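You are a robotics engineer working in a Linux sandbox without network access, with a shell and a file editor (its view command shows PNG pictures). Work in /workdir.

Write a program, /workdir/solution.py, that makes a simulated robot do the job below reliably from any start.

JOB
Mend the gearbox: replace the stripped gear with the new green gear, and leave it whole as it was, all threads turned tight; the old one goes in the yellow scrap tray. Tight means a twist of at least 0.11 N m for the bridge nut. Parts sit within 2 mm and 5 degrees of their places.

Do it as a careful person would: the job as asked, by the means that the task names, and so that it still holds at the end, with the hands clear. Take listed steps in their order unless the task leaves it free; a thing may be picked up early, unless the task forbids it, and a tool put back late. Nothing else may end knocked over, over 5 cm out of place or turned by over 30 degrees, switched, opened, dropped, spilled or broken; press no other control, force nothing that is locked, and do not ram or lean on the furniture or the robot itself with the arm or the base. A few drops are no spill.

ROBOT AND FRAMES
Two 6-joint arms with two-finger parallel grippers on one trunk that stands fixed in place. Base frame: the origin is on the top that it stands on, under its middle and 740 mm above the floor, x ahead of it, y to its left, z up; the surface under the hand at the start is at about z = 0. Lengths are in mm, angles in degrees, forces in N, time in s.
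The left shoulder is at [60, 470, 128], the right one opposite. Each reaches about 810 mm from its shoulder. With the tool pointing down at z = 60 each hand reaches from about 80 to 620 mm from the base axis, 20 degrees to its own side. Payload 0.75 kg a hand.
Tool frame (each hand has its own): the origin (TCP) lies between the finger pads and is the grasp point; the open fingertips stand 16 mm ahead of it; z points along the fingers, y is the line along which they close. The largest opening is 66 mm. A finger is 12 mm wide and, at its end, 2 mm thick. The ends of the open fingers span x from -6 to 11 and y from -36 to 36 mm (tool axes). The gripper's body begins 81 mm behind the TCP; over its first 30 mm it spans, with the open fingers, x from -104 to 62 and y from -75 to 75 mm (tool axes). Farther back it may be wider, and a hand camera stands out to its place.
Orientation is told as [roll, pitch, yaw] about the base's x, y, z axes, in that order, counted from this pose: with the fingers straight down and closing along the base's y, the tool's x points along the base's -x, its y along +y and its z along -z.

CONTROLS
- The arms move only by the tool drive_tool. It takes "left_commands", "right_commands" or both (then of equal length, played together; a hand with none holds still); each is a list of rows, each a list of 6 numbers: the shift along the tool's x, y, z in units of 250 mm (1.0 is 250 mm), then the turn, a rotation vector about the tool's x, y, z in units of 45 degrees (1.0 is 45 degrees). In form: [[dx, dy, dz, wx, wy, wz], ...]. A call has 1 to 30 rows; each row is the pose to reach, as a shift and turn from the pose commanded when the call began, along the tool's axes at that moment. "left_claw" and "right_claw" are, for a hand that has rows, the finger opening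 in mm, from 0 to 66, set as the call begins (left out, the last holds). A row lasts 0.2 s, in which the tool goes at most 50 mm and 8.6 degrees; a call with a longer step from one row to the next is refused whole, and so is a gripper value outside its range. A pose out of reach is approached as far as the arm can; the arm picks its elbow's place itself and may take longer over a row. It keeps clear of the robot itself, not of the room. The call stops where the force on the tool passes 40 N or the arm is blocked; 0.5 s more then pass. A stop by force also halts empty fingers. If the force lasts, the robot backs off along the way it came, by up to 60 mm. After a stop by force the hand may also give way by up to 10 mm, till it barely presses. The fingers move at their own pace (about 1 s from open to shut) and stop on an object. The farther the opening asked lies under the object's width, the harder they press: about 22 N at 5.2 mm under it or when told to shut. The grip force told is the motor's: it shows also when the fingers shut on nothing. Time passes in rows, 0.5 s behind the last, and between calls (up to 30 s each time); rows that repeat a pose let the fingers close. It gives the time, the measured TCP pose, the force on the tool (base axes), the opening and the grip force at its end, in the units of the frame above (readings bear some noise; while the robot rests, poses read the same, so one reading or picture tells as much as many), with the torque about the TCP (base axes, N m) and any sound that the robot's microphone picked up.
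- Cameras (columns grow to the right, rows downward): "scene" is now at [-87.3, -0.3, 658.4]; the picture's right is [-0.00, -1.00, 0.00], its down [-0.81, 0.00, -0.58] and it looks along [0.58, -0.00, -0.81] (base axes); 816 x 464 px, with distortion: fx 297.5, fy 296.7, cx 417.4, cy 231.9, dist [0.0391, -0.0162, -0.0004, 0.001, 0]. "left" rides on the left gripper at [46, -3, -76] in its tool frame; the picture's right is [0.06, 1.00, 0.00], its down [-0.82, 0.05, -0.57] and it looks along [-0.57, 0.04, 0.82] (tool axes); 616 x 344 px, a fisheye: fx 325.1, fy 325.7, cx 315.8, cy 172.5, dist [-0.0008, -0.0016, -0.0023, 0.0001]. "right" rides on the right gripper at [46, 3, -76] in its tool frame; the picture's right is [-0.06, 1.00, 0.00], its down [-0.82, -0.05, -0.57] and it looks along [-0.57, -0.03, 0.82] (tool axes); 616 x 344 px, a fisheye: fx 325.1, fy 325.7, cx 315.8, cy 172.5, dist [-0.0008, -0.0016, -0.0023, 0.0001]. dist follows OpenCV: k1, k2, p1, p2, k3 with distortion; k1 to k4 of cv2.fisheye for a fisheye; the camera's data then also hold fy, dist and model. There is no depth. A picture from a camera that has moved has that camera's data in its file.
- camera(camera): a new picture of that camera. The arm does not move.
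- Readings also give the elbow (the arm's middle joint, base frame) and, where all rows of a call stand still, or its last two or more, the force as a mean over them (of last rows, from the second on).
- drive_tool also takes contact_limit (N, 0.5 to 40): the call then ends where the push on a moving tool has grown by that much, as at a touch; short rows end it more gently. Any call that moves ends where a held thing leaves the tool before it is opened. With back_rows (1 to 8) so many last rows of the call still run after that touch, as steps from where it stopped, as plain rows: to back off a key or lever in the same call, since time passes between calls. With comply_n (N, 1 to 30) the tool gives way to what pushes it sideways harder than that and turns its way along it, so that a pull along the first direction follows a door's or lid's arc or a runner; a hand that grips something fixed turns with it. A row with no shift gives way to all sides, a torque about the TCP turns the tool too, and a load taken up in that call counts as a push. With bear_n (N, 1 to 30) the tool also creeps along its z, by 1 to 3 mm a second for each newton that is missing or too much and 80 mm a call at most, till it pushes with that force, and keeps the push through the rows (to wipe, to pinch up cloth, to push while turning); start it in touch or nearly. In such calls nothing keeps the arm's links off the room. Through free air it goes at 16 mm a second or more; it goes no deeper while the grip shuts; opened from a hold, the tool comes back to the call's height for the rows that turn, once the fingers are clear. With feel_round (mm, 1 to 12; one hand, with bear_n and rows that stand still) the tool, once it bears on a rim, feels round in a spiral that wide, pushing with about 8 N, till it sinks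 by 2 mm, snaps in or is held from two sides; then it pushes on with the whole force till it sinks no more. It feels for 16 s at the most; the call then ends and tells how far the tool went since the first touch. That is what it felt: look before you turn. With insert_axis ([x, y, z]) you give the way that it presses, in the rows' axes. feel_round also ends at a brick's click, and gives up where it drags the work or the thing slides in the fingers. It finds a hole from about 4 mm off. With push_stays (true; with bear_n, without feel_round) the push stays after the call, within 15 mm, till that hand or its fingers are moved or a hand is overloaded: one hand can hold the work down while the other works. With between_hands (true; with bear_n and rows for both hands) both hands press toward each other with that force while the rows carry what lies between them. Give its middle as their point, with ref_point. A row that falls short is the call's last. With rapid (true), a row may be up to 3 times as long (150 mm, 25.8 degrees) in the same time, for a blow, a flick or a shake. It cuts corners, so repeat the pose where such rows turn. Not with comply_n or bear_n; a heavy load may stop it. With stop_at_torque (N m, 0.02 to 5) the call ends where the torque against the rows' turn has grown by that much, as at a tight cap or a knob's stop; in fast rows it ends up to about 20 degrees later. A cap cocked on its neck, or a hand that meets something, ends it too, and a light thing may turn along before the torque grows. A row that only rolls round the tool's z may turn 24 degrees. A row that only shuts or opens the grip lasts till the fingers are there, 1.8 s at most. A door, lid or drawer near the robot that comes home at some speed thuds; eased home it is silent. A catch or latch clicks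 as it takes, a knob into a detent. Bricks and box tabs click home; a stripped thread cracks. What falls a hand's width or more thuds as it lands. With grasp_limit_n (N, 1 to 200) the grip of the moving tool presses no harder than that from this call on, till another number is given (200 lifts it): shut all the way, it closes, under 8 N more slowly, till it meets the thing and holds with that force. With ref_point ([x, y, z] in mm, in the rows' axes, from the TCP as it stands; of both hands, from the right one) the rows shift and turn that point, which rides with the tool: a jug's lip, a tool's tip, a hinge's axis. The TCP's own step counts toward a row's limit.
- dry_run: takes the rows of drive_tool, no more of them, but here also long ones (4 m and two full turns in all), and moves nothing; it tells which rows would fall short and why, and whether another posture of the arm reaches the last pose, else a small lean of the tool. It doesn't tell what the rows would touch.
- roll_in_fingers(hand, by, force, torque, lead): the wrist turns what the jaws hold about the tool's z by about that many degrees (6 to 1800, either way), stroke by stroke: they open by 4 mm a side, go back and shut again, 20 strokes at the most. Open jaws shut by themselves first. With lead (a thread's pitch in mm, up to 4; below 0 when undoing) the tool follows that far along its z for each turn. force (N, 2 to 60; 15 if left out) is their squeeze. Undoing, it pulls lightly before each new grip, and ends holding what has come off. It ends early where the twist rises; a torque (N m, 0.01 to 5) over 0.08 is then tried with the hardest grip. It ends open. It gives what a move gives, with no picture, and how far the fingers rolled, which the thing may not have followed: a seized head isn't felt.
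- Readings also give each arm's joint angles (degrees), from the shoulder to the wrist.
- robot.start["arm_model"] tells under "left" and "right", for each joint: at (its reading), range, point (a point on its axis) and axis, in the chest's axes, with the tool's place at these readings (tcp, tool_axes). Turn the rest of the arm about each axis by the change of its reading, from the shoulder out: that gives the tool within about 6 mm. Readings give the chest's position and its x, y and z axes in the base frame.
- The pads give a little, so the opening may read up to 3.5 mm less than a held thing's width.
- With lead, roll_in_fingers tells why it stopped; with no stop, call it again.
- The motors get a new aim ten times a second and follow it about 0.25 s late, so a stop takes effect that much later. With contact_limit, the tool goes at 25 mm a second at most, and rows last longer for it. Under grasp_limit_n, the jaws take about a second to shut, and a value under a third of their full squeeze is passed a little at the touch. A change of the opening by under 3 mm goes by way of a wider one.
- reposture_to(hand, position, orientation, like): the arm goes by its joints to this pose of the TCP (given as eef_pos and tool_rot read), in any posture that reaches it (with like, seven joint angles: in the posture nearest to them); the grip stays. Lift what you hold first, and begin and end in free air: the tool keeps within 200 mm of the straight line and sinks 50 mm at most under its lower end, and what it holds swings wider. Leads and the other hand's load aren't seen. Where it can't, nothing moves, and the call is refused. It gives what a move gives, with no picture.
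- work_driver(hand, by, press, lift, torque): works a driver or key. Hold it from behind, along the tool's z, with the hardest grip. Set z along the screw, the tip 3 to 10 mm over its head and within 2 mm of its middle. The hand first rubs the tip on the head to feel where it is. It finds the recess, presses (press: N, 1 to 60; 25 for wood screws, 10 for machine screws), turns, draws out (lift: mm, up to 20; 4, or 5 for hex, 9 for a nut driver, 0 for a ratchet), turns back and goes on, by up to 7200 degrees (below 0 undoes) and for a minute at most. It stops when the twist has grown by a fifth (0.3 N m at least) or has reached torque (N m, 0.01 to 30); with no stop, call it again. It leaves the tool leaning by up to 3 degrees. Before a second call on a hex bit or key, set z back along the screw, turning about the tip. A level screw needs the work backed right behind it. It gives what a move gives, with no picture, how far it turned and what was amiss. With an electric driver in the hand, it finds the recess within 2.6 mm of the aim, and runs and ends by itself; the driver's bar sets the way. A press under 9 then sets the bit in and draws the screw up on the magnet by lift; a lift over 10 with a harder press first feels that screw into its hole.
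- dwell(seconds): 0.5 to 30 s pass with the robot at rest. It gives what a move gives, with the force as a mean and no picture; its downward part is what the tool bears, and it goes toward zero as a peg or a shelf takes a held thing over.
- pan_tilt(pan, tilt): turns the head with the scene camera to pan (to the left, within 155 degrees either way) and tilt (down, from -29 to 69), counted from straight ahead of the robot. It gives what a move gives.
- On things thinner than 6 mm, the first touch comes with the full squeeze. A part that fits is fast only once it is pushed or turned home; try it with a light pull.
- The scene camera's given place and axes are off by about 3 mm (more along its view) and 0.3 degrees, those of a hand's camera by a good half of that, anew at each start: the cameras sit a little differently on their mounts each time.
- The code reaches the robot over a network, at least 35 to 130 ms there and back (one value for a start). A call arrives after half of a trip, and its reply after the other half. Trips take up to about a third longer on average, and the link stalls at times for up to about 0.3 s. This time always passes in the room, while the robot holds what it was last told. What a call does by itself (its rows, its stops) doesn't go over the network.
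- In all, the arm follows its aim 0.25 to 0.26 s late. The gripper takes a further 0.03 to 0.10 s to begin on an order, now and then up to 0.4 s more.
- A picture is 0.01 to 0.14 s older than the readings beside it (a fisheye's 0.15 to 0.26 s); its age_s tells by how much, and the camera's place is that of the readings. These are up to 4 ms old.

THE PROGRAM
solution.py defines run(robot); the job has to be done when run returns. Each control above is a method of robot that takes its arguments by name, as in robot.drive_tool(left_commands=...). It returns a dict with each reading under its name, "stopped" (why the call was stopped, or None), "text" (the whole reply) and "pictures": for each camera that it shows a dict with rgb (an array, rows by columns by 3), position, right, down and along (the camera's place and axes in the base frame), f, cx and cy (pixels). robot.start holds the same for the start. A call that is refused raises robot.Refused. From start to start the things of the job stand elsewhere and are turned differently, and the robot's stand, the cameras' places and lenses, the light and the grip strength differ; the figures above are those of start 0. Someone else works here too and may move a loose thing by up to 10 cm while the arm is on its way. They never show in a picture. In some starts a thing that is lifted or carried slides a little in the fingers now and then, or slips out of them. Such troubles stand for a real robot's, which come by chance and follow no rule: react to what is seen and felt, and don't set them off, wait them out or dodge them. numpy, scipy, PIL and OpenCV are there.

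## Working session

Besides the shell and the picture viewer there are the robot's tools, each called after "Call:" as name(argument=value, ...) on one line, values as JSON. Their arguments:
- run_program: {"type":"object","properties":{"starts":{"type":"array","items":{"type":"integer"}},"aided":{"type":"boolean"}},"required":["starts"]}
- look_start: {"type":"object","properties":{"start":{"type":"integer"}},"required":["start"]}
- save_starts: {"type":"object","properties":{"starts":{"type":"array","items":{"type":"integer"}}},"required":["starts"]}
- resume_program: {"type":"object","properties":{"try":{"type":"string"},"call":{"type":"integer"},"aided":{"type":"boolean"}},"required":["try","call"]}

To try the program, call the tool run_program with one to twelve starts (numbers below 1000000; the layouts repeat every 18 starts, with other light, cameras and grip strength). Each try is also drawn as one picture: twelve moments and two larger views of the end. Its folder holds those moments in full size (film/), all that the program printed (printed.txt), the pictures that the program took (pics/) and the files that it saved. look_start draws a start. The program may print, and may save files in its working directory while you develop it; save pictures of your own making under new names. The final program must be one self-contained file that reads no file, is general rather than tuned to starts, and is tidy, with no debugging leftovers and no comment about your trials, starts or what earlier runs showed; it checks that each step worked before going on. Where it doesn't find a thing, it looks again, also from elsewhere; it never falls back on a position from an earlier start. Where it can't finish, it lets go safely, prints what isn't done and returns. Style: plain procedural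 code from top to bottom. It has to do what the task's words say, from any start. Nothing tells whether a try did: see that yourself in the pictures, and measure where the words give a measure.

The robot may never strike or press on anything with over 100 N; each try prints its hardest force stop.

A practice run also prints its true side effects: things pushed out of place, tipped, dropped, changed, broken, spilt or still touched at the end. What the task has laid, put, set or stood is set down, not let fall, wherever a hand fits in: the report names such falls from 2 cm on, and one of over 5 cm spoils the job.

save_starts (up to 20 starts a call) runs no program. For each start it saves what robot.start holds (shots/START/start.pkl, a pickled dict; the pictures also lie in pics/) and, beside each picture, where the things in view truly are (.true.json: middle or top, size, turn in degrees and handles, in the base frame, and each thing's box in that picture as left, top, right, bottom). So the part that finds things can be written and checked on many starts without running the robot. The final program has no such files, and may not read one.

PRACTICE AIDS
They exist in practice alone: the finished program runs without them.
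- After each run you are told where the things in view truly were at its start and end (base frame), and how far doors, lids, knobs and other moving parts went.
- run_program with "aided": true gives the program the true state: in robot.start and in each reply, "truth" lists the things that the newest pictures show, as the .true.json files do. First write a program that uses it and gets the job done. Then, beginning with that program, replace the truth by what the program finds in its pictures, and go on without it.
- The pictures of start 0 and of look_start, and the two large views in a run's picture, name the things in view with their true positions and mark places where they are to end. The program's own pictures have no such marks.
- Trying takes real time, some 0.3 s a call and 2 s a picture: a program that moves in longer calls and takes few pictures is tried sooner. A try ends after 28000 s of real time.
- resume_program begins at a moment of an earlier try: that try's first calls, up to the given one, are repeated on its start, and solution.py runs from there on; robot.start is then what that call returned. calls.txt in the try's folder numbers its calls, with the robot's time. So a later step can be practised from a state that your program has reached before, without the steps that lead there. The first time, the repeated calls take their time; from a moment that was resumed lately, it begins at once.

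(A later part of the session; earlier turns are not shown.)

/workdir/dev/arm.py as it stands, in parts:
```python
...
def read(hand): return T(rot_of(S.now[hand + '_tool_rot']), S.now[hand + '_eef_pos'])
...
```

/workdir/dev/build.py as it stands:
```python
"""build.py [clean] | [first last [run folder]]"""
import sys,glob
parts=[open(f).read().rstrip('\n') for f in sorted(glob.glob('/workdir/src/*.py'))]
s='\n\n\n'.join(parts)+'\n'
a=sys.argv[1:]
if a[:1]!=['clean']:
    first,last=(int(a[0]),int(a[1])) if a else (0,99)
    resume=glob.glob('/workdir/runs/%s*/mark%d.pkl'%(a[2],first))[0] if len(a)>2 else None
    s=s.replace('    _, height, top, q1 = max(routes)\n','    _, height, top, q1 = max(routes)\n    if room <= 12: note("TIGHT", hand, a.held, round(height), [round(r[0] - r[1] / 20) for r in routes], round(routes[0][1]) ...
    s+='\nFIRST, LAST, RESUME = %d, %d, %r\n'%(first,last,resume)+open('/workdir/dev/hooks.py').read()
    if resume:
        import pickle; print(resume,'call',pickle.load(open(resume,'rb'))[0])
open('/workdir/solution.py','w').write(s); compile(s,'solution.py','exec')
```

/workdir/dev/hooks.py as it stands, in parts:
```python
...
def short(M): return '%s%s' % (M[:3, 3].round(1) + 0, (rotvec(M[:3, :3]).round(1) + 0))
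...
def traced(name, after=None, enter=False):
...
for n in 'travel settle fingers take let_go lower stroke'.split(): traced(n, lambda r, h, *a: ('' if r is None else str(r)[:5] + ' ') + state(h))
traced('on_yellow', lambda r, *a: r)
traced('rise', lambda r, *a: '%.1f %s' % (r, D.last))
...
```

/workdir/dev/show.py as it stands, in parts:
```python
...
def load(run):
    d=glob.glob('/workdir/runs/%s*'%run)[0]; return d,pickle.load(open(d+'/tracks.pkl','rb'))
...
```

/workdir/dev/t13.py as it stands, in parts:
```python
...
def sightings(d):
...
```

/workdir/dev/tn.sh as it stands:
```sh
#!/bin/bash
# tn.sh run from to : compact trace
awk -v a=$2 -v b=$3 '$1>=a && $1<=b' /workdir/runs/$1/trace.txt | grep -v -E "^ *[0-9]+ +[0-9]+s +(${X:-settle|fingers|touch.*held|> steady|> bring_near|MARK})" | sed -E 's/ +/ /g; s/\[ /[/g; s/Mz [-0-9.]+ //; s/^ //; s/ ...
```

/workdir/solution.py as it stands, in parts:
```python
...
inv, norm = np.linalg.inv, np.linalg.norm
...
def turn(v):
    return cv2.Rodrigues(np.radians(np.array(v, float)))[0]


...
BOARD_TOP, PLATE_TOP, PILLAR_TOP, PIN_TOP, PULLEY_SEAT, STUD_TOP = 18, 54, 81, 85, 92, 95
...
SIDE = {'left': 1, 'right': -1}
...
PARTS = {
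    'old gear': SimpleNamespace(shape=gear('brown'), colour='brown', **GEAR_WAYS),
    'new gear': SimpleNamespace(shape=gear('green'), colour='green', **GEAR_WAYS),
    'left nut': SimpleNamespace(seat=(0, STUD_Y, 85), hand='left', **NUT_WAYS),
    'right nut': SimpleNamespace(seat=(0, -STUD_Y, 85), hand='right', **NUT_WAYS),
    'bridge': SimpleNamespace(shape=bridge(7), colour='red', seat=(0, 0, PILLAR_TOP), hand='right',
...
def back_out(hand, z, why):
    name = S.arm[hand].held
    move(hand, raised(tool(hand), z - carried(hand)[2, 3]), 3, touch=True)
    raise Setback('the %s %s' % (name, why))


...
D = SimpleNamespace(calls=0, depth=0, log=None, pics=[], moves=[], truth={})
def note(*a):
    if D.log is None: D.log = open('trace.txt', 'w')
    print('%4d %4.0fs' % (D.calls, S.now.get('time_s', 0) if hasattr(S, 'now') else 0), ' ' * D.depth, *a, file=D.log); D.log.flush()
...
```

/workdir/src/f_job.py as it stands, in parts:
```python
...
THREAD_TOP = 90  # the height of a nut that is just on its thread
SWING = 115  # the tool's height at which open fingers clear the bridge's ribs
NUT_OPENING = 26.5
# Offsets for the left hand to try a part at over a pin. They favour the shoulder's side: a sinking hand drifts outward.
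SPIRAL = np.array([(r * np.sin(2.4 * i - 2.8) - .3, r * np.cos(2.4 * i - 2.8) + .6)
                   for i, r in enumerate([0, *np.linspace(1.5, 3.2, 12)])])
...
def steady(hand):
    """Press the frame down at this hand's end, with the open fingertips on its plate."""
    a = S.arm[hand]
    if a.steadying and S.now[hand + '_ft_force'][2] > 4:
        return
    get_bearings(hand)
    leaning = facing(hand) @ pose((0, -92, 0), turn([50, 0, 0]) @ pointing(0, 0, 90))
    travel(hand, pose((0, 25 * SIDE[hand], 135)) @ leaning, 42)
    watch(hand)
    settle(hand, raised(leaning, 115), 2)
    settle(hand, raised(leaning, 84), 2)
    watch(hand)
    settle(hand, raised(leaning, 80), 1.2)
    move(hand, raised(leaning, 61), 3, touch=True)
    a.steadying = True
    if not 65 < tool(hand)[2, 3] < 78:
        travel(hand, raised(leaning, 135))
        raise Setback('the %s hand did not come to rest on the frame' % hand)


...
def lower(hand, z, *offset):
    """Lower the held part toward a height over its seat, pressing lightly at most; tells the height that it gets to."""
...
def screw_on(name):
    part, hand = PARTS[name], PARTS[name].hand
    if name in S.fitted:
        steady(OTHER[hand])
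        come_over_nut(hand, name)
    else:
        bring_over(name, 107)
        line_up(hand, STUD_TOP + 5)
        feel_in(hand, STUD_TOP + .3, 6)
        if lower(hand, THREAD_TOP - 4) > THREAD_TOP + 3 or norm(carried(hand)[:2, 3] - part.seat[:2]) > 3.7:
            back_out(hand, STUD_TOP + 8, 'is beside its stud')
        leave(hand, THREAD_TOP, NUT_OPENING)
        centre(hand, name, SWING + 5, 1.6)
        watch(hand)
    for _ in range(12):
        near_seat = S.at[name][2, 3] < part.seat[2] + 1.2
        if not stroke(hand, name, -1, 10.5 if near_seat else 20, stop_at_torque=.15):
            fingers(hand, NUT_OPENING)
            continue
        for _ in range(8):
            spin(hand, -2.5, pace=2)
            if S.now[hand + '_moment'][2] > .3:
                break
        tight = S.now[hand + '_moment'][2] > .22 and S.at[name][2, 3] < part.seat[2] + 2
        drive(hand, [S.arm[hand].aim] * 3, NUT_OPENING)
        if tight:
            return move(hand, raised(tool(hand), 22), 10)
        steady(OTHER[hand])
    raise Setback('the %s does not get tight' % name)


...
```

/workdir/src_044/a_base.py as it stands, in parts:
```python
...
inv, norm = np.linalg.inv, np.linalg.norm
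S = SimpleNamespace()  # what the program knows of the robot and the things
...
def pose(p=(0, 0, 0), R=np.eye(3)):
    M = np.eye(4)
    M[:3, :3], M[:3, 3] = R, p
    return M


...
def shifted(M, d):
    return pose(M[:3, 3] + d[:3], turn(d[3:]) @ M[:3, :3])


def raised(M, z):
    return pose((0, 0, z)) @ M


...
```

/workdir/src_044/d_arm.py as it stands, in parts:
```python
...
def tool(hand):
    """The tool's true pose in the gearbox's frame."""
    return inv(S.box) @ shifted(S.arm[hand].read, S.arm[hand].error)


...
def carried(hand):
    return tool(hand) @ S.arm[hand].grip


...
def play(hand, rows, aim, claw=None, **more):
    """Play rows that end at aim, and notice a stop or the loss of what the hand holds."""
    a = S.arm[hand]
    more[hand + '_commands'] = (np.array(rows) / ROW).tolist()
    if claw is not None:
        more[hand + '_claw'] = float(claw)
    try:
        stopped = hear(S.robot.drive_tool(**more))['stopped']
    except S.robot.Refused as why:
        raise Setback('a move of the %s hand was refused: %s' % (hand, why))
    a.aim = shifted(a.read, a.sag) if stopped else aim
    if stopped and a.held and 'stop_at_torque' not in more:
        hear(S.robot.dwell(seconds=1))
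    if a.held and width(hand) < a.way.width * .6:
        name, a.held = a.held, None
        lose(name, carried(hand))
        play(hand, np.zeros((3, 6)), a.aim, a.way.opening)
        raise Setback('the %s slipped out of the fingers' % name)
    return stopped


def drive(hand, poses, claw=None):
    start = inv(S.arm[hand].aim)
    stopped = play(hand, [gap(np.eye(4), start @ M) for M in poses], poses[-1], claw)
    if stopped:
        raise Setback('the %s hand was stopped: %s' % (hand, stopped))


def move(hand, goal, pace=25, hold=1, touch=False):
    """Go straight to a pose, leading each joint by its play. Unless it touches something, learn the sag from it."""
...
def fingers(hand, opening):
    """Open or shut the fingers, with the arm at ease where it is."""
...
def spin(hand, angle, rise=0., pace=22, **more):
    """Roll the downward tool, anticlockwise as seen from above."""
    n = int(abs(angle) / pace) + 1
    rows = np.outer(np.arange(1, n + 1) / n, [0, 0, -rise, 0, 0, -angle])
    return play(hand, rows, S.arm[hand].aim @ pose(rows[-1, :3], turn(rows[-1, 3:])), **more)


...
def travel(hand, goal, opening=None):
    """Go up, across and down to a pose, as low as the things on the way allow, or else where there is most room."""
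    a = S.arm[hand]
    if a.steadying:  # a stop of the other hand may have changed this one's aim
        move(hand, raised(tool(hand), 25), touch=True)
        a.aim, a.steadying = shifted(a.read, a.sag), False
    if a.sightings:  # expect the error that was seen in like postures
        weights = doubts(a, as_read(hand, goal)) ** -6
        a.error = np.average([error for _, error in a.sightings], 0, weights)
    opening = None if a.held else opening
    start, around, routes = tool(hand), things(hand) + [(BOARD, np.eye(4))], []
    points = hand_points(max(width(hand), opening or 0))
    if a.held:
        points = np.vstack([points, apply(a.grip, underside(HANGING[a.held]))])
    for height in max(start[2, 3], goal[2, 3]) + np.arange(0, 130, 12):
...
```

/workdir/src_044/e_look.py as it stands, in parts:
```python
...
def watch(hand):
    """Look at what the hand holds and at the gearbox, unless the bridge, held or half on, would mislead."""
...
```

```bash
cd /workdir && python3 - <<'E'
p='src/f_job.py'; s=open(p).read()
def rep(a,b):
    global s
    assert s.count(a)==1,a
    s=s.replace(a,b)
rep("""    move(hand, raised(leaning, 61), 3, touch=True)
""","""    move(hand, pose((-4, 0, 61)) @ leaning, 3, touch=True)  # a sinking hand drifts outward
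""")
rep("""        if lower(hand, THREAD_TOP - 4) > THREAD_TOP + 3 or norm(carried(hand)[:2, 3] - part.seat[:2]) > 3.7:
""","""        lower(hand, THREAD_TOP - 4)
        watch(hand)
        if carried(hand)[2, 3] > THREAD_TOP + 3 or norm(carried(hand)[:2, 3] - part.seat[:2]) > 2.9:
""")
rep("""        for _ in range(8):
            spin(hand, -2.5, pace=2)
            if S.now[hand + '_moment'][2] > .3:
                break
        tight = S.now[hand + '_moment'][2] > .22 and S.at[name][2, 3] < part.seat[2] + 2
        drive(hand, [S.arm[hand].aim] * 3, NUT_OPENING)
        if tight:
""","""        twists = []
        while len(twists) < 8 and max(twists, default=0) < .3:
            spin(hand, -2.5, pace=2)
            twists.append(S.now[hand + '_moment'][2])
        drive(hand, [S.arm[hand].aim] * 3, NUT_OPENING)
        if np.mean(sorted(twists)[-3:]) > TIGHT and S.at[name][2, 3] < part.seat[2] + 2:
""")
rep("""NUT_OPENING = 26.5
""","""NUT_OPENING = 26.5
TIGHT = .22  # N m as read, which includes the wrist's friction
""")
open(p,'w').write(s)
p='src/d_arm.py'; s=open(p).read()
rep("""    a.aim = shifted(a.read, a.sag) if stopped else aim
""","""    a.aim = aim
    if stopped:  # this sets both arms at ease where they are
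        for arm in S.arm.values():
            arm.aim = shifted(arm.read, arm.sag)
""")
rep("""    if a.steadying:  # a stop of the other hand may have changed this one's aim
        move(hand, raised(tool(hand), 25), touch=True)
        a.aim, a.steadying = shifted(a.read, a.sag), False
""","""    if a.steadying:  # open wider first, so that no finger catches under the bridge
        fingers(hand, 54)
        move(hand, raised(tool(hand), 25), touch=True)
        a.steadying = False
""")
open(p,'w').write(s)
p='dev/hooks.py'; s=open(p).read()
rep("traced('on_yellow'","traced('watch', lambda r, h: ('held %s' % short(carried(h))) if S.arm[h].held else '')\ntraced('on_yellow'")
open(p,'w').write(s)
E
grep -n "TIGHT" src/*.py dev/build.py | head; python3 dev/build.py 7 8 044_start182
```

```text
src/f_job.py:141:TIGHT = .22  # N m as read, which includes the wrist's friction
src/f_job.py:418:        if np.mean(sorted(twists)[-3:]) > TIGHT and S.at[name][2, 3] < part.seat[2] + 2:
dev/build.py:9:    s=s.replace('    _, height, top, q1 = max(routes)\n','    _, height, top, q1 = max(routes)\n    if room <= 12: note("TIGHT", hand, a.held, round(height), [round(r[0] - r[1] / 20) for r in routes], round(routes[0][1]))\n')
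/workdir/runs/044_start182/mark7.pkl call 369
```

Call:
resume_program(try="044_start182", call=369, aided=true)

```text
start 182: the program ran to its end; ended at 833 s after 213 calls; force stops 0; side effects: gb frame is still touched; picture: runs/045_start182/film.png
truly, at the start (base frame, mm): blue gear middle [350.0, -13.0, 62.0], turned -90.0 degrees; green gear middle [374.0, -196.0, 30.0], turned -151.0 degrees; white gear middle [350.0, -82.0, 77.0], turned -90.0 degrees; bearing bridge middle [350.0, -40.0, 88.0], turned -90.0 degrees; bridge nut middle [350.0, 50.0, 91.0], turned -90.0 degrees; bridge nut middle [350.0, -130.0, 91.0], turned -90.0 degrees; output pulley middle [350.0, -82.0, 99.0], turned -90.0 degrees; stripped gear middle [350.0, -47.0, 66.0], turned -90.0 degrees; yellow scrap tray top [435.0, 175.0, 22.0], turned -90.0 degrees; motor pinion middle [350.0, 22.0, 59.0], turned to 0.0 degrees (shut 0.0, open 360.0); gearbox frame middle [350.0, -40.0, 56.0], turned -90.0 degrees; yellow scrap tray middle [435.0, 175.0, 29.0], turned -90.0 degrees; cream project board middle [365.0, -40.0, 16.0], turned -90.0 degrees; gearbox leaflet middle [641.0, -52.0, 133.0], turned -90.0 degrees
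truly, at the end (base frame, mm): blue gear middle [350.0, -12.0, 62.0], turned -90.0 degrees; green gear middle [350.0, -47.0, 66.0], turned -150.0 degrees; white gear middle [350.0, -81.0, 77.0], turned -98.0 degrees; bearing bridge middle [350.0, -39.0, 88.0], turned -90.0 degrees; bridge nut middle [351.0, 50.0, 91.0], turned 14.0 degrees; bridge nut middle [350.0, -130.0, 91.0], turned 60.0 degrees; output pulley middle [350.0, -81.0, 99.0], turned -98.0 degrees; stripped gear middle [261.0, 1.0, 30.0], turned -90.0 degrees; yellow scrap tray top [435.0, 175.0, 22.0], turned -90.0 degrees; motor pinion middle [350.0, 22.0, 59.0], turned to 0.0 degrees (shut 0.0, open 360.0); gearbox frame middle [350.0, -40.0, 56.0], turned -90.0 degrees; cream project board middle [365.0, -40.0, 16.0], turned -90.0 degrees; yellow scrap tray middle [435.0, 175.0, 29.0], turned -90.0 degrees; gearbox leaflet middle [641.0, -52.0, 133.0], turned -90.0 degrees
truly, parts that move: motor pinion turns from 0 (shut) to 360 (open) degrees: 0 at the start, 0 to 0 on the way, 0 at the end
time 832 calls 582
```

```bash
cd /workdir && X="centre|stroke|spin|fingers" W=210 dev/tn.sh 045_start182 384 600 | grep -v "settle .* 1\.[156] " | head -90
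```

```text
384 settle right 1.2 3.0 -> [-88.8 -137. 40.2] yaw 90.5 F[0.3 3.6 -1.4] w 33.6
385 take right right nut -> [-88.9 -137.4 40.2] yaw 90.5 F[-0.7 -0.5 -0.4] w 18.8 held [-89.2 -137.4 18.5][0.4 -0.5 0.3]
387 TRUE bridge nut [-89, -139, 48] y88 t0
387 inspect right -> 1.00/31 1.00/31 1.00/31 1.00/31 off [-0. 1.3 1.4 1.1 0.1 0.1]
387 > steady left
390 travel right -> [-0.1 -88.5 131.1] yaw 90.0 F[-0.1 -0.3 1.6] w 18.8 held [-0.2 -89.3 108.7][0.1 0.1 0. ]
391 TRUE bridge nut [0, -88, 114] y88 t1
391 inspect right -> 0.70/19 0.44/12 0.39/11 0.70/19 off [-0.2 1.6 0.8 1.4 0.2 -0. ]
391 sight right -> True 0.89/113 err [6.8 2.4 1.2 -1.5 -0.2 1.4]
391 watch right -> held [0.5 -88.9 109. ][-0.2 0. 0.2]
392 settle right 1.2 -> [-0.2 -88.3 122.6] yaw 89.9 F[1. 0.4 1.2] w 18.8 held [-0.1 -89.3 100.8][0.2 0.1 -0.1]
393 TRUE bridge nut [-87, 139, 24] y97 t0; bridge nut [0, -87, 106] y88 t1
393 inspect right -> 0.93/26 0.75/21 0.57/16 0.93/26 off [-0.1 1.8 0.8 1.6 0.2 -0. ]
393 sight right -> True 0.80/99 err [6.6 2.5 1.2 -1.4 -0.3 1.5]
393 watch right -> held [-0.1 -88.2 100.6][0.1 0.1 0. ]
394 settle right -> [0.3 -88.7 122.3] yaw 90.0 F[2.1 4.8 0.9] w 18.8 held [0.3 -89.9 100.5][0. 0. 0.1]
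394 > feel_in right 95.3 6.0
395 touch [0.3 -90.1 112.5] yaw 89.8 F[-1.4 -1. 6.3] w 18.8 held [0.2 -91.4 90.7][-0.2 0.2 -0.1]
395 lower right 89.3 -0.3 -0.6 -> 90.74 [0.3 -90.1 112.5] yaw 89.8 F[-1.4 -1. 6.3] w 18.8 held [0.2 -91.4 90.7][-0.2 0.2 -0.1]
396 touch [0.3 -90. 112.4] yaw 89.9 F[-1.7 -3. 11.9] w 18.8 held [0.2 -91.3 90.6][-0.2 0.1 0. ]
396 lower right 86.0 -> 90.64 [0.3 -90. 112.4] yaw 89.9 F[-1.7 -3. 11.9] w 18.8 held [0.2 -91.3 90.6][-0.2 0.1 0. ]
397 TRUE  bridge nut [1, -90, 96] y88 t0; 
397 inspect right -> 0.90/27 0.83/25 0.50/15 0.90/27 off [-0.1 1.9 0.7 1.7 0.2 0. ]
397 sight right -> True 0.79/117 err [6.4 2.2 1. -1.4 -0.2 1.4]
397 watch right -> held [0.3 -90.6 90.6][-0.3 0.1 -0.1]
398 let_go right 26.5 -> [-1.3 -91.2 109.1] yaw 89.9 F[-1. -0.6 -0.6] w 26.9
401 TRUE bridge nut [-87, 139, 24] y97 t0
401 sight right -> True 0.79/190 err [6.3 2.5 0.8 -1.3 -0.3 1.3]
401 watch right -> 
464 REPLY ['stopped in row 12 (right hand): the torque grew by the amount asked; the commanded pose is now the measured one']
471 MARK 8 call 471
471 STEP 8 screw_on left nut
474 travel right -> [-105.9 -292.9 199.1] yaw 0.2 F[1.6 0. 0.8] w 26.6
474 > pick left left nut
476 touch [-0.3 87.9 93. ] yaw -90.1 F[-0.4 0.5 -3.3] w 53.8
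479 travel left 34.0 -> [-86.3 136.9 85.7] yaw -90.3 F[0.7 -0.7 2.6] w 33.9
480 TRUE  green gear [0, -6, 66] y-150 t0;  bridge nut [0, -89, 91] y60 t0;  stripped gear [-89, 41, 30] y-90 t0; 
480 locate left left nut 35.0 -> True 0.69/37 [-86.8 139.2 18.8][-0.7 0.5 179.9]
483 locate left left nut 15.0 -> True 0.89/47 [-86.5 138.8 18.6][-0.8 0.5 178.7]
484 settle left 1.0 -> [-87. 138.4 55.6] yaw -91.1 F[0.3 -1. 0.7] w 33.9
486 locate left left nut 8.0 -> True 0.93/52 [-86.5 137.9 18.1][-0.8 0.5 179.4]
489 settle left 1.2 3.0 -> [-86.9 139.1 38.5] yaw -90.6 F[0.2 0.2 -2.1] w 33.9
490 take left left nut -> [-86.9 139.1 38.6] yaw -90.6 F[-0.2 0.8 0.6] w 18.8 held [-86.5 137.9 18.1][-0.8 0.5 179.4]
492 TRUE bridge nut [-86, 140, 47] y97 t1
492 inspect left -> 1.00/30 1.00/30 1.00/30 1.00/30 off [0.2 0. -0.2 1. -0. -0.2]
492 > steady right
494 travel right 42.0 -> [0.2 -115.9 137.4] yaw 90.2 F[0.6 0.1 2.2] w 41.7
495 TRUE bridge nut [-86, 139, 49] y97 t0
495 sight right -> True 0.89/208 err [2.3 6. -1.2 -0.3 -0.4 2.9]
495 watch right -> 
496 settle right 2.0 -> [-0.7 -93.7 115.1] yaw 89.4 F[-3. -2.2 0.6] w 41.7
498 settle right 2.0 -> [0.9 -91. 85.4] yaw 90.4 F[3.4 1. -1.3] w 41.7
499 TRUE bridge nut [-85, 139, 50] y97 t0; bridge nut [0, -89, 91] y60 t0
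499 sight right -> True 0.67/95 0.66/97 err [1.7 6.1 0.5 0.1 -0.2 2.9]
499 watch right -> 
500 settle right 1.2 -> [0. -92.5 79.7] yaw 89.7 F[0. -0.4 2.3] w 41.7
501 touch [0. -87.3 71.8] yaw 89.6 F[1. -0.2 10.7] w 41.7
504 travel left -> [-1. 88.5 127.2] yaw -90.3 F[-0.3 -0.9 2.8] w 18.8 held [-0.9 88. 106.4][0. 0.4 179.8]
505 TRUE bridge nut [0, 88, 112] y98 t1
505 inspect left -> 0.67/18 0.56/15 0.48/14 0.63/17 off [0.2 0.1 -0.6 1.2 -0. -0.1]
505 sight left -> True 0.78/91 err [4.3 2.6 -1.3 0.1 -1.9 0.6]
505 watch left -> held [0.1 87.5 106.2][0.3 0.3 179.7]
507 settle left 1.2 -> [0.2 89.7 121.7] yaw -90.4 F[3.2 -4.4 1.4] w 18.8 held [0.3 89.3 101.3][-0.1 0.4 179.7]
508 TRUE bridge nut [1, 89, 107] y98 t1
508 inspect left -> 0.63/17 0.57/16 0.54/15 0.59/16 off [0.2 0.3 -0.8 1.3 -0. -0.1]
508 sight left -> True 0.80/86 err [4.3 2.5 -1.5 0.1 -1.9 0.5]
508 watch left -> held [1.2 88.7 101. ][-0.1 0. 179.7]
509 settle left -> [0. 90.1 120.1] yaw -90.3 F[2.9 -4.1 0.7] w 18.8 held [0.1 89.8 100. ][-0.1 0. 179.8]
509 > feel_in left 95.3 6.0
510 touch [-0.5 90.8 110. ] yaw -89.9 F[-0.2 0.7 6.2] w 18.5 held [-0.5 90.5 89.9][-0.4 -0.2 -179.8]
510 lower left 89.3 -0.3 0.6 -> 89.88 [-0.5 90.8 110. ] yaw -89.9 F[-0.2 0.7 6.2] w 18.5 held [-0.5 90.5 89.9][-0.4 -0.2 -179.8]
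511 touch [-0.5 90.7 110. ] yaw -90.1 F[0. 1.8 9. ] w 18.5 held [-0.5 90.4 89.9][-0.4 -0.2 -180. ]
511 lower left 86.0 -> 89.88 [-0.5 90.7 110. ] yaw -90.1 F[0. 1.8 9. ] w 18.5 held [-0.5 90.4 89.9][-0.4 -0.2 -180. ]
512 TRUE green gear [0, -7, 66] y-150 t0; bridge nut [1, 90, 96] y101 t0; bridge nut [0, -90, 91] y60 t0; 
512 inspect left -> 0.52/16 0.52/16 0.00/0 0.53/16 off [0.3 0.4 -0.6 1.5 -0.1 -0.2]
512 sight left -> True 0.76/100 err [4.5 2.1 -1.3 0. -2. 0.7]
512 watch left -> held [0.5 89.3 89.8][-0.3 0.2 -179.8]
513 let_go left 26.5 -> [-0.5 90.8 107.6] yaw -90.0 F[-2.3 2.3 -1.1] w 26.6
516 sight left -> True 0.69/160 err [4.1 2.4 -1.5 0. -2. 0.8]
516 watch left -> 
576 REPLY ['stopped in row 20 (left hand): the torque grew by the amount asked; the commanded pose is now the measured one']
```

```bash
cd /workdir && cat dev/fix366.py; cat dev/fix305.py | head -30
```

```text
_b2 = begin
def begin(robot):
    _b2(robot); D.calls = 366
    moves, arms = pickle.load(open('/workdir/runs/040_start162/moves.pkl', 'rb'))
    for h in SIDE:
        m = [m for m in moves if m['hand'] == h and m['call'] <= 366][-1]
        S.arm[h].aim, S.arm[h].sag, S.arm[h].error, S.arm[h].sightings = m['aim1'], m['sag'], arms[h].error, arms[h].sightings
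    a = S.arm['right']; a.held, a.way, a.grip = 'bridge', PARTS['bridge'], inv(PARTS['bridge'].grasp); S.at.pop('bridge')
    print('time %.0f calls %d' % (S.now['time_s'], D.calls))
_b2 = begin
def begin(robot):
    _b2(robot); D.calls = 305
    a = S.arm['right']; a.aim = shifted(a.read, a.sag); lose('bridge', S.at['bridge'])
```

```bash
cd /workdir && cat > dev/fix400.py <<'E'
_b2 = begin
def begin(robot):
    _b2(robot); D.calls = 400
    moves, arms = pickle.load(open('/workdir/runs/044_start182/moves.pkl', 'rb'))
    for h in SIDE:
        m = [m for m in moves if m['hand'] == h and m['call'] <= 400][-1]
        S.arm[h].aim, S.arm[h].sag = m['aim1'], m['sag']
    a = S.arm['right']; a.error = np.array([6.7, 2.5, 1., -1.5, -.3, 1.5]); a.sightings.append((a.read, a.error))
    a.held, a.way = 'right nut', PARTS['right nut']; S.at.pop('right nut')
    a.grip = inv(tool('right')) @ pose((1.2, -86.9, 92.4), turn([.9, -.4, .2]))
    watch('right')
    try: back_out('right', STUD_TOP + 8, 'is beside its stud')
    except Setback as e: note(e)
E
python3 dev/build.py 7 7 044_start182; cat dev/fix400.py >> solution.py
```

```text
/workdir/runs/044_start182/mark7.pkl call 369
```

Call:
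resume_program(try="044_start182", call=400, aided=true)

```text
start 182: the program ran to its end; ended at 685 s after 118 calls; force stops 0; side effects: none; picture: runs/046_start182/film.png
truly, at the start (base frame, mm): blue gear middle [350.0, -13.0, 62.0], turned -90.0 degrees; green gear middle [374.0, -196.0, 30.0], turned -151.0 degrees; white gear middle [350.0, -82.0, 77.0], turned -90.0 degrees; bearing bridge middle [350.0, -40.0, 88.0], turned -90.0 degrees; bridge nut middle [350.0, 50.0, 91.0], turned -90.0 degrees; bridge nut middle [350.0, -130.0, 91.0], turned -90.0 degrees; output pulley middle [350.0, -82.0, 99.0], turned -90.0 degrees; stripped gear middle [350.0, -47.0, 66.0], turned -90.0 degrees; yellow scrap tray top [435.0, 175.0, 22.0], turned -90.0 degrees; motor pinion middle [350.0, 22.0, 59.0], turned to 0.0 degrees (shut 0.0, open 360.0); gearbox frame middle [350.0, -40.0, 56.0], turned -90.0 degrees; yellow scrap tray middle [435.0, 175.0, 29.0], turned -90.0 degrees; cream project board middle [365.0, -40.0, 16.0], turned -90.0 degrees; gearbox leaflet middle [641.0, -52.0, 133.0], turned -90.0 degrees
truly, at the end (base frame, mm): blue gear middle [350.0, -13.0, 62.0], turned -90.0 degrees; green gear middle [350.0, -47.0, 66.0], turned -150.0 degrees; white gear middle [350.0, -82.0, 77.0], turned -98.0 degrees; bearing bridge middle [350.0, -40.0, 88.0], turned -90.0 degrees; bridge nut middle [263.0, 99.0, 24.0], turned 97.0 degrees; bridge nut middle [262.0, -103.0, 24.0], turned 84.0 degrees; output pulley middle [350.0, -82.0, 99.0], turned -98.0 degrees; stripped gear middle [261.0, 0.0, 30.0], turned -90.0 degrees; yellow scrap tray top [435.0, 175.0, 22.0], turned -90.0 degrees; yellow scrap tray middle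 [435.0, 175.0, 29.0], turned -90.0 degrees; motor pinion middle [350.0, 22.0, 59.0], turned to -0.0 degrees (shut 0.0, open 360.0); gearbox frame middle [350.0, -40.0, 56.0], turned -90.0 degrees; cream project board middle [365.0, -40.0, 16.0], turned -90.0 degrees
truly, parts that move: motor pinion turns from 0 (shut) to 360 (open) degrees: 0 at the start, 0 to 0 on the way, -0 at the end
Setback: the right nut is beside its stud
Setback: the right nut is beside its stud
Setback: the right nut is beside its stud
Setback: the right nut is beside its stud
Setback: the right nut is beside its stud
Setback: the right nut is beside its stud
Setback: the right nut is beside its stud
Not done: screw the right nut tight, screw the left nut tight, put the old gear in the tray
time 685 calls 518
```

```bash
cd /workdir && X="centre|stroke|spin|fingers" W=210 dev/tn.sh 046_start182 400 470 | head -90
```

```text
401 TRUE bridge nut [1, -86, 99] y86 t14
401 inspect right -> 0.89/25 0.72/21 0.62/18 0.89/25 off [0.1 1.8 2. 2.3 0.1 -0.1]
401 sight right -> True 0.85/134 err [6.4 2.3 1. -1.4 -0.3 1.5]
401 watch right -> held [1.2 -85.8 91.9][0.9 -0.4 0.2]
402 touch [1.3 -86.6 123.2] yaw 90.2 F[-0.1 0.2 -3. ] w 18.8 held [1.2 -87.5 100.2][0.2 -0.2 0.3]
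402 the right nut is beside its stud
403 MARK 7 call 403
403 STEP 7 screw_on right nut
403 > steady left
406 travel right -> [0.9 -89.1 132.7] yaw 89.9 F[1.7 2.1 0. ] w 18.8 held [0.8 -89.9 109.7][0.1 -0.1 0. ]
407 TRUE bridge nut [1, -89, 117] y84 t19
407 inspect right -> 0.68/17 0.69/18 0.54/15 0.68/17 off [0.2 1.6 2. 2.2 0.1 -0.2]
407 sight right -> True 0.84/108 err [6.6 2.4 1.2 -1.5 -0.3 1.4]
407 watch right -> held [1.2 -88.5 109.7][0.3 -0.1 0.1]
409 settle right 1.2 -> [1.1 -89.4 122.2] yaw 89.6 F[-0.9 -2.2 0.2] w 18.8 held [0.8 -90.2 99.3][0. 0. -0.2]
410 TRUE bridge nut [-87, 139, 24] y97 t0; bridge nut [1, -90, 106] y84 t19
410 inspect right -> 0.63/19 0.72/21 0.67/20 0.63/19 off [0.2 0.9 4. 1.4 0.1 -0.2]
410 sight right -> True 0.86/100 err [6.6 2.3 1.1 -1.5 -0.3 1.5]
410 watch right -> held [0.9 -88.4 97. ][0.8 0. -0.2]
414 settle right -> [-0.2 -89.6 123.9] yaw 89.8 F[4.5 5.3 -0.7] w 18.8 held [-0.5 -90. 99. ][-0.1 0.1 0. ]
414 > feel_in right 95.3 6.0
415 touch [0.1 -88.5 115.3] yaw 90.0 F[-0.1 1.7 2.4] w 18.8 held [0. -88.7 90.4][0.3 -0.4 0.2]
415 lower right 89.3 -0.3 -0.6 -> 90.36 [0.1 -88.5 115.3] yaw 90.0 F[-0.1 1.7 2.4] w 18.8 held [0. -88.7 90.4][0.3 -0.4 0.2]
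416 touch [0. -88.5 112.2] yaw 89.9 F[-1.2 -0.5 5.4] w 18.8 held [-0.3 -88.7 87.3][0.2 0. 0.1]
416 lower right 86.0 -> 87.27 [0. -88.5 112.2] yaw 89.9 F[-1.2 -0.5 5.4] w 18.8 held [-0.3 -88.7 87.3][0.2 0. 0.1]
417 TRUE bridge nut [0, -89, 97] y84 t20
417 inspect right -> 0.62/20 0.56/18 0.00/0 0.69/22 off [0.1 0.7 4. 1.2 0.1 -0.2]
417 sight right -> True 0.87/136 err [6.4 2.4 1.3 -1.4 -0.3 1.5]
417 watch right -> held [0. -87.1 87.2][0.6 0. 0.1]
418 touch [-0.6 -88.1 124.9] yaw 89.8 F[0.9 1. -2.5] w 18.8 held [-0.9 -88.2 100. ][0.2 0.3 0. ]
418 SETBACK the right nut is beside its stud
418 STEP 7 screw_on right nut
418 > steady left
421 travel right -> [0.5 -88.5 134.1] yaw 89.8 F[0.7 1. 2.3] w 18.8 held [0.4 -88.6 109.1][0.4 -0.1 0. ]
422 TRUE bridge nut [-87, 139, 24] y97 t0; bridge nut [1, -89, 118] y84 t20
422 inspect right -> 0.63/17 0.50/14 0.15/4 0.63/17 off [0.2 0.7 3.5 1.2 0.1 -0.1]
422 sight right -> True 0.86/114 err [6.6 2.4 1.2 -1.4 -0.2 1.4]
422 watch right -> held [0.7 -87.5 109.3][0.4 0. -0.1]
423 settle right 1.2 -> [0.9 -90.4 125.5] yaw 89.8 F[1.4 0.3 1.1] w 18.8 held [0.7 -90.7 101. ][-0.3 -0.1 0. ]
424 TRUE bridge nut [1, -91, 109] y84 t20
424 inspect right -> 0.71/22 0.68/21 0.58/18 0.71/22 off [0.2 0.6 4.1 1.2 0.1 -0.1]
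424 sight right -> True 0.84/102 err [6.9 2.9 2. -1.4 -0.2 1.4]
424 watch right -> held [1.2 -89.2 100.4][-0.1 -0.1 0. ]
427 settle right -> [0.1 -90.2 125.7] yaw 90.1 F[-2.5 -2.8 -1. ] w 18.8 held [-0.2 -90.4 100.6][-0.1 0.2 0.2]
427 > feel_in right 95.3 6.0
428 touch [-0.2 -87.7 115.5] yaw 90.1 F[2.5 2.2 1.5] w 18.8 held [-0.2 -87.7 90.4][0.3 -0.4 0.2]
428 lower right 89.3 -0.3 -0.6 -> 90.42 [-0.2 -87.7 115.5] yaw 90.1 F[2.5 2.2 1.5] w 18.8 held [-0.2 -87.7 90.4][0.3 -0.4 0.2]
429 touch [-0.1 -87.7 113.3] yaw 90.0 F[-0.3 0.2 7. ] w 18.8 held [-0.2 -87.7 88.2][0.4 -0.2 0.1]
429 lower right 86.0 -> 88.22 [-0.1 -87.7 113.3] yaw 90.0 F[-0.3 0.2 7. ] w 18.8 held [-0.2 -87.7 88.2][0.4 -0.2 0.1]
430 TRUE bridge nut [-87, 139, 24] y97 t0; bridge nut [0, -89, 97] y84 t20
430 inspect right -> 0.72/23 0.56/18 0.00/0 0.72/23 off [0.1 0.6 4.2 1.2 0.1 -0.1]
430 sight right -> True 0.83/126 err [6.7 2.6 1.3 -1.4 -0.3 1.5]
430 watch right -> held [0. -86.9 86.9][0.4 -0.3 0.2]
431 touch [0.2 -87.9 125.8] yaw 90.1 F[1. 0.5 -2.1] w 18.8 held [0.2 -88. 100.7][0.1 -0.2 0.2]
431 SETBACK the right nut is beside its stud
431 STEP 7 screw_on right nut
431 > steady left
434 travel right -> [-1.3 -89.1 132.7] yaw 89.9 F[-1.8 -0.9 -0.2] w 18.8 held [-1.5 -89.2 107.6][0. 0.1 0. ]
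435 TRUE bridge nut [-1, -90, 117] y84 t20
435 inspect right -> 0.66/19 0.55/16 0.31/9 0.66/19 off [-0. 0.7 3.5 1.4 0.1 0. ]
435 sight right -> True 0.88/144 err [7.6 2.6 2.3 -1.2 -0.4 1.4]
435 watch right -> held [-0.4 -88.1 109.1][0. 0. -0.1]
438 settle right 1.2 -> [0. -90.1 123.5] yaw 90.0 F[2.7 3.5 1.1] w 18.8 held [0. -90.4 99.1][-0.2 -0.2 0. ]
439 TRUE bridge nut [-87, 139, 24] y97 t0; bridge nut [-1, -91, 107] y84 t20
439 inspect right -> 0.56/18 0.66/21 0.55/18 0.62/20 off [-0.1 0.1 5.2 0.7 0.1 0.1]
439 sight right -> True 0.80/141 err [6.6 2.4 1.2 -1.4 -0.2 1.4]
439 watch right -> held [-0.5 -89. 96.2][0.4 -0.1 -0.1]
443 settle right -> [0.3 -90.8 126.1] yaw 90.0 F[0.3 0. -1.3] w 18.8 held [0.3 -90.7 99.9][-0.2 0. 0. ]
443 > feel_in right 95.3 6.0
444 touch [0.6 -88.9 116.5] yaw 90.2 F[0.8 0.9 2.8] w 18.8 held [0.6 -88.6 90.3][0.3 0. 0.2]
444 lower right 89.3 -0.3 -0.6 -> 90.31 [0.6 -88.9 116.5] yaw 90.2 F[0.8 0.9 2.8] w 18.8 held [0.6 -88.6 90.3][0.3 0. 0.2]
445 touch [0.4 -87.7 113.7] yaw 90.2 F[0.1 0.3 1.6] w 18.8 held [0.5 -87.4 87.5][0.3 -0.1 0.2]
445 lower right 86.0 -> 87.51 [0.4 -87.7 113.7] yaw 90.2 F[0.1 0.3 1.6] w 18.8 held [0.5 -87.4 87.5][0.3 -0.1 0.2]
446 TRUE bridge nut [1, -88, 98] y84 t20
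446 inspect right -> 0.59/19 0.55/18 0.00/0 0.59/19 off [-0.2 0.1 5.2 0.7 0.1 0.1]
446 sight right -> True 0.83/124 err [6.7 2.2 1.3 -1.4 -0.3 1.4]
446 watch right -> held [1. -86.2 87.4][0.4 -0.2 0.2]
447 touch [1.7 -86.1 128.5] yaw 90.4 F[2.1 1.3 -1. ] w 18.8 held [1.9 -85.8 102.3][0.3 -0.2 0.2]
447 SETBACK the right nut is beside its stud
447 STEP 7 screw_on right nut
447 > steady left
450 travel right -> [0.4 -88.3 136.1] yaw 90.3 F[3. 4.3 0.3] w 18.8 held [0.6 -87.9 109.8][0.3 -0.1 0.1]
451 TRUE bridge nut [-87, 139, 24] y97 t0; bridge nut [0, -89, 120] y84 t20
451 inspect right -> 0.36/10 0.24/7 0.20/6 0.36/10 off [-0.2 0.1 5.2 0.7 0.1 0.1]
451 sight right -> True 0.80/134 err [6.7 2.7 1.8 -1.3 -0.2 1.4]
451 watch right -> held [0.6 -86.9 109.6][0.4 0. 0.1]
453 settle right 1.2 -> [0.1 -89.9 125.1] yaw 90.1 F[-1.8 0.2 1.6] w 18.8 held [0.2 -89.8 98.9][-0.2 0.2 0. ]
454 TRUE bridge nut [0, -91, 109] y84 t21
454 inspect right -> 0.65/20 0.55/17 0.45/14 0.65/20 off [-0.2 0.1 5.1 0.8 0.1 0.2]
454 sight right -> True 0.84/97 err [6.6 2.5 1.4 -1.4 -0.2 1.4]
```

```bash
cd /workdir && cat src/c_vision.py | sed -n 1,268p
```

```text
# ---------------------------------------------------------------- pictures

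MIX = np.array([[1 / 3, 1 / 3, 1 / 3], [1, -1, 0], [.5, .5, -1]], np.float32)
SPREAD = np.array([.55, .16, .22], np.float32)


def tone(rgb):
    """Brightness, red over green and yellow over blue, all on a log scale."""
    return np.log(np.maximum(np.asarray(rgb, np.float32), 0) + 12) @ MIX.T


TONES = tone(list(PALETTE.values()))


def likeness(tones, colour):
    return 1 / (1 + (((tones - TONES[colour]) / SPREAD) ** 2).sum(-1) / 3)


def camera_pose(c):
    return pose(c['position'], from_axes([c['right'], c['down'], c['along']]))


def project(c, P):
    k = c['dist']
    x, y, z = P[..., 0], P[..., 1], P[..., 2]
    if c['model'] == 'fisheye':
        r = np.hypot(x, y) + 1e-9
        a = np.arctan2(r, z)
        q = np.minimum(a, 1.4) ** 2
        s = a * (1 + q * (k[0] + q * (k[1] + q * (k[2] + q * k[3])))) / r
        x, y = x * s, y * s
    else:
        x, y = x / np.maximum(z, 1e-3), y / np.maximum(z, 1e-3)
        q = np.minimum(x * x + y * y, 3.)
        s = 1 + q * (k[0] + q * (k[1] + q * k[4]))
        x, y = x * s + 2 * k[2] * x * y + k[3] * (q + 2 * x * x), y * s + k[2] * (q + 2 * y * y) + 2 * k[3] * x * y
    return np.stack([c['cx'] + c['f'] * x, c['cy'] + c['fy'] * y], -1)


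def rays(c, uv):
    m = (uv - [c['cx'], c['cy']]) / [c['f'], c['fy']]
    for _ in range(5):
        a = norm(m, axis=-1, keepdims=True) + 1e-9
        d = np.c_[m / a * np.sin(a), np.cos(a)] if c['model'] == 'fisheye' else np.c_[m, np.ones(len(m))]
        m = m + (uv - project(c, d)) / [c['f'], c['fy']]
    return d / norm(d, axis=-1, keepdims=True)


def sample(image, uv):
    u, v = np.moveaxis(uv, -1, 0).astype(np.float32)
    return cv2.remap(image, u, v, cv2.INTER_CUBIC, borderMode=cv2.BORDER_REPLICATE)


def in_view(c, uv):
    h, w = c['hidden'].shape
    u, v = np.moveaxis(uv, -1, 0)
    inside = (u > 4) & (u < w - 5) & (v > 4) & (v < h - 5)
    return inside & ~c['hidden'][v.clip(0, h - 1).astype(int), u.clip(0, w - 1).astype(int)]


def develop(c, gain=1.):
    c['soft'] = cv2.GaussianBlur(c['rgb'].astype(np.float32), (0, 0), .7) * np.float32(gain)
    c['tone'] = tone(c['soft'])
    c['maps'] = {}
    c.setdefault('hidden', np.zeros(c['rgb'].shape[:2], bool))


def board_gain(c, things, gain):
    """The gains that give the lit part of the board its known colour; the given ones if little of the board shows."""
    h, w = c['hidden'].shape
    uv = np.mgrid[8:w:16, 8:h:16].reshape(2, -1).T
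    uv = uv[in_view(c, uv)]
    uv = uv[cast(things, rays(c, uv))[1] == COLOURS.index('board')]
    if len(uv) < 30:
        return gain
    rgb = c['rgb'][uv[:, 1], uv[:, 0]].astype(float)
    return np.array(PALETTE['board']) / np.median(rgb[rgb.sum(1) >= np.median(rgb.sum(1))], axis=0).clip(20)


def finger_mask(c, mount, width):
    mask = np.zeros(c['rgb'].shape[:2], np.uint8)
    rim = np.vstack([[[25, 150, -47], [25, 15, -47], [21, 26, -42]], FINGER[1:], [[-29, 8, -58], [-29, 150, -58]]])
    rim = np.vstack([np.linspace(a, b, 8) for a, b in zip(rim, np.roll(rim, -1, 0))])
    for side in (1, -1):
        uv = project(c, apply(inv(mount), (rim + [0, width / 2, 0]) * [1, side, 1]))
        cv2.fillPoly(mask, [np.rint(uv).astype(np.int32)], 1)
    return cv2.dilate(mask, np.ones((9, 9))) > 0


def cast(things, D):
    """Depth, colour and prism number of what each ray meets. Things are (shape, pose in the camera's frame)."""
    depth, colour, owner = np.full(len(D), 1e9), np.full(len(D), -1), np.full(len(D), -1)
    number = -1
    for shape, M in things:
        o, d = inv(M)[:3, 3], D @ M[:3, :3]
        dz = np.where(np.abs(d[:, 2]) < 1e-6, 1e-6, d[:, 2])
        for p in shape:
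            number += 1
            t = (p.z - o[2]) / dz[:, None]
            enter, leave = np.maximum(t.min(1), 0), t.max(1)
            A, B = o[:2] + d[:, :2] * enter[:, None], o[:2] + d[:, :2] * leave[:, None]
            i = np.flatnonzero((leave > 0) & (enter < depth)
                               & (np.minimum(A, B) < p.hi).all(1) & (np.maximum(A, B) > p.lo).all(1))
            w, across = p.corner - o[:2], cross(d[i, None, :2], p.ahead) + 1e-12
            t, s = cross(w, p.ahead) / across, cross(w, d[i, None, :2]) / across
            met = (s >= 0) & (s < 1) & (t > enter[i, None])
            hit = np.where(met.sum(1) % 2 == 1, enter[i], np.where(met, t, 1e9).min(1))
            ok = (hit <= leave[i]) & (hit < depth[i])
            depth[i[ok]], colour[i[ok]], owner[i[ok]] = hit[ok], p.colour, number
    return depth, colour, owner


def outline(shape, M, step=2.):
    """Points on the rims and upright contours of a shape, with their directions and prism numbers."""
    o = inv(M)[:2, 3]
    rows = []
    for number, p in enumerate(shape):
        if p.sharp:
            xy, direction = rim_points(p, step)
            rows += [np.c_[xy, np.full(len(xy), z), direction, np.tile([0, number], (len(xy), 1))]
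                     for z in p.z[int(p.z[1] - p.z[0] < 1):]]
            xy = p.corner[cross(p.corner - o, p.ahead) * cross(p.corner - o, p.behind) < 0]
            rows += [np.c_[xy, np.tile([z, 0, 0, 1, number], (len(xy), 1))]
                     for z in np.arange(p.z[0] + 1, p.z[1], step)]
    rows = np.vstack(rows)
    return rows[:, :3], rows[:, 3:6], rows[:, 6]


def drawn(c, M, P, D):
    """Where edge points fall in the picture, and the edges' normals there."""
    uv = project(c, apply(M, P))
    t = project(c, apply(M, P + .1 * D)) - uv
    return uv, np.c_[-t[:, 1], t[:, 0]] / (norm(t, axis=1, keepdims=True) + 1e-9)


def visible(c, shape, M, others):
    """The edge points that should show between two known colours, with their directions and those colours."""
    P, D, number = outline(shape, M)
    uv, n = drawn(c, M, P, D)
    ok = in_view(c, uv) & (apply(M, P)[:, 2] > 10)
    P, D, number, uv, n = P[ok], D[ok], number[ok], uv[ok], n[ok]
    beside = (uv + np.array([-2.5, -.3, .3, 2.5])[:, None, None] * n).reshape(-1, 2)
    depth, colour, owner = (a.reshape(4, -1) for a in cast([(shape, M)] + others, rays(c, beside)))
    own = ((owner[1:3] == number) & (np.abs(depth[1:3] - norm(apply(M, P), axis=1)) < 3)).any(0)
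    ok = own & (colour[1] != colour[2]) & (colour[0] == colour[1]) & (colour[2] == colour[3]) & (colour.min(0) >= 0)
    return P[ok], D[ok], colour[1, ok], colour[2, ok]


def halfway(profiles, j):
    """Where, in half pixels from j, each profile is halfway through its step."""
    window = profiles[np.arange(len(j))[:, None], j[:, None] + np.arange(-4, 5)]
    step = window[:, -1:] - window[:, :1]
    done = ((window - window[:, :1]) * step).sum(-1) / ((step * step).sum(-1) + 1e-6)
    return 4.5 - done.clip(0, 1).sum(1)


def find_edges(c, uv, n, A, B, reach):
    """Along each normal, the offset of the best step from colour A to colour B, and how much it counts."""
    s = np.arange(-reach - 3, reach + 3.1, .5)
    rgb = sample(c['soft'], uv[:, None] + s[:, None] * n[:, None])
    t = tone(rgb)
    way = (TONES[B] - TONES[A]) / SPREAD ** 2
    way /= norm(way * SPREAD, axis=1, keepdims=True)
    g = ((t[:, 2:] - t[:, :-2]) * way[:, None]).sum(-1)[:, 4:-4]
    peak = (g[:, 1:-1] >= g[:, :-2]) & (g[:, 1:-1] > g[:, 2:])
    score = peak * g[:, 1:-1].clip(0, .6) * likeness(t[:, 2:-10], A[:, None]) * likeness(t[:, 10:-2], B[:, None])
    score /= 1 + (s[6:-6] / reach) ** 2
    j, best = score.argmax(1) + 6, score.max(1)
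    return s[j] + halfway(rgb, j) / 2, (best / .12).clip(0, 1) * (best > .02)


def nudged(M, x, pivot):
    R = turn(x[3:])
    return M @ pose(pivot + x[:3] - R @ pivot, R)


def align(c, M, M0, P, uv, n, offset, weight, reach, slack, pivot):
    """Move M so that its edge points meet the found edges, staying within about slack of M0."""
    D = inv(M0) @ M
    moved = np.r_[apply(D, pivot) - pivot, rotvec(D[:3, :3])]
    J = np.stack([((project(c, apply(nudged(M, e, pivot), P)) - uv) * n).sum(1) * 100 for e in np.eye(6) / 100], 1)
    hold, x = 1 / np.array(slack, float) ** 2, np.zeros(6)
    for scale in reach * np.array([1, .6, .4, .3, .25]):
        w = weight / (1 + ((offset - J @ x) / scale) ** 2) ** 2 / 4
        x = np.linalg.solve(J.T @ (w[:, None] * J) + np.diag(hold), J.T @ (w * offset) - hold * moved)
    return nudged(M, x, pivot), (np.abs(offset - J @ x) < 1) & (weight > 0)


def slide(c, shape, M, others, reach):
    """Slide a shape over the picture to where its edges have their colours; gives a score and the pose."""
    P, D, A, B = visible(c, shape, M, others)
    if len(P) < 10:
        return 0, M
    P, D, A, B = (a[::1 + len(P) // 200] for a in (P, D, A, B))
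    uv, n = drawn(c, M, P, D)
    maps = c['maps']
    for colour in set(A) | set(B):
        if colour not in maps:
            maps[colour] = np.pad(likeness(c['tone'], colour) * ~c['hidden'], 90)
    total = 0
    for a, b, ka, kb in zip(np.rint(uv - 2 * n).astype(int) + 90, np.rint(uv + 2 * n).astype(int) + 90, A, B):
        a, b = (np.s_[v - reach:v + reach + 1, u - reach:u + reach + 1] for u, v in (a, b))
        total = total + np.maximum(maps[ka][a] * maps[kb][b] - maps[kb][a] * maps[ka][b], 0)
    total = cv2.GaussianBlur(total / (len(P) + 5), (0, 0), 1)
    v, u = np.unravel_index(total.argmax(), total.shape)
    a, b = rays(c, np.median(uv, 0) + [[0, 0], [u - reach, v - reach]])
    return total.max(), pose(R=turn(np.degrees(np.cross(a, b)))) @ M


def track(c, shape, guesses, others, slack, search=0, pivot=np.zeros(3)):
    """Fit a shape to the picture from the best of the guesses; gives its pose, and the share and count of edges met."""
    M0 = M = guesses[0]
    if search:
        _, M, M0 = max((slide(c, shape, G, others, search) + (G,) for G in guesses), key=lambda found: found[0])
    for i, reach in enumerate((8, 6, 4, 3, 2)):
        if i % 2 == 0:
            P, D, A, B = visible(c, shape, M, others)
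        if len(P) < 10:
            return M0, 0, 0
        uv, n = drawn(c, M, P, D)
        offset, weight = find_edges(c, uv, n, A, B, reach)
        M, met = align(c, M, M0, P, uv, n, offset, weight, reach, slack, pivot)
    return M, met.mean(), met.sum()


def fit_mount(c, mount, width):
    """The hand camera's pose in the tool's frame, from the dark fingers' edges in its picture."""
    P, D = [], []
    spans = np.linspace(.35, .95, 12), np.linspace(.2, .8, 5), np.linspace(.04, .9, 20)
    for side in (1, -1):
        corners = (FINGER + [0, width / 2, 0]) * [1, side, 1]
        for a, b, t in zip(corners, corners[1:], spans):
            P.append(a + t[:, None] * (b - a))
            D.append(np.tile(side * (b - a) / norm(b - a), (len(t), 1)))
    P, D, M = np.vstack(P), np.vstack(D), inv(mount)
    grey = c['soft'].mean(-1)
    for reach in (25, 18, 12, 8, 5, 3, 3):
        uv, n = drawn(c, M, P, D)
        s = np.arange(-reach - 3, reach + 3.1, .5)
        profiles = sample(grey, uv[:, None] + s[:, None] * n[:, None]).clip(0)
        rise = np.log((profiles[:, 2:] + 12) / (profiles[:, :-2] + 12))[:, 5:-5]
        j = rise.argmax(1) + 6
        M, met = align(c, M, inv(mount), P, uv, n, s[j] + halfway(profiles[..., None], j) / 2, 4. * (rise.max(1) > .12),
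                       reach * .6, (1.5, 1.5, 1.5, .1, .1, .1), mount[:3, 3])
    return inv(M) if met.mean() > .6 else mount


def patches(c, eye, colour, z, area):
    """The patches of a colour in a view from above of the plane at height z, each as an array of its points."""
    step = 2.
    grid = np.mgrid[area[0]:area[1]:step, area[2]:area[3]:step, z:z + 1].transpose(1, 2, 3, 0)[:, :, 0]
    uv = project(c, apply(inv(eye), grid))
    tones = sample(c['tone'], uv)
    alike = np.stack([likeness(tones, k) for k in range(len(COLOURS))])
    mine = alike[COLOURS.index(colour)]
    mask = in_view(c, uv) & (mine > .35) & (mine > .9 * alike.max(0))
    mask = cv2.morphologyEx(mask.astype(np.uint8), cv2.MORPH_OPEN, np.ones((2, 2)), anchor=(0, 0))
    count, labels = cv2.connectedComponents(cv2.dilate(mask, np.ones((5, 5))))
    found = [grid[(labels == k) & (mask > 0)] for k in range(1, count)]
    return [points for points in found if len(points) > 12]


def box_round(points):
    """The middle of the least rectangle round some points, and the turn that takes y to its long side."""
    middle, (a, b), angle = cv2.minAreaRect(points[:, :2].astype(np.float32))
    return np.array(middle), (angle + (90 if a > b else 0) + 90) % 180 - 90
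```

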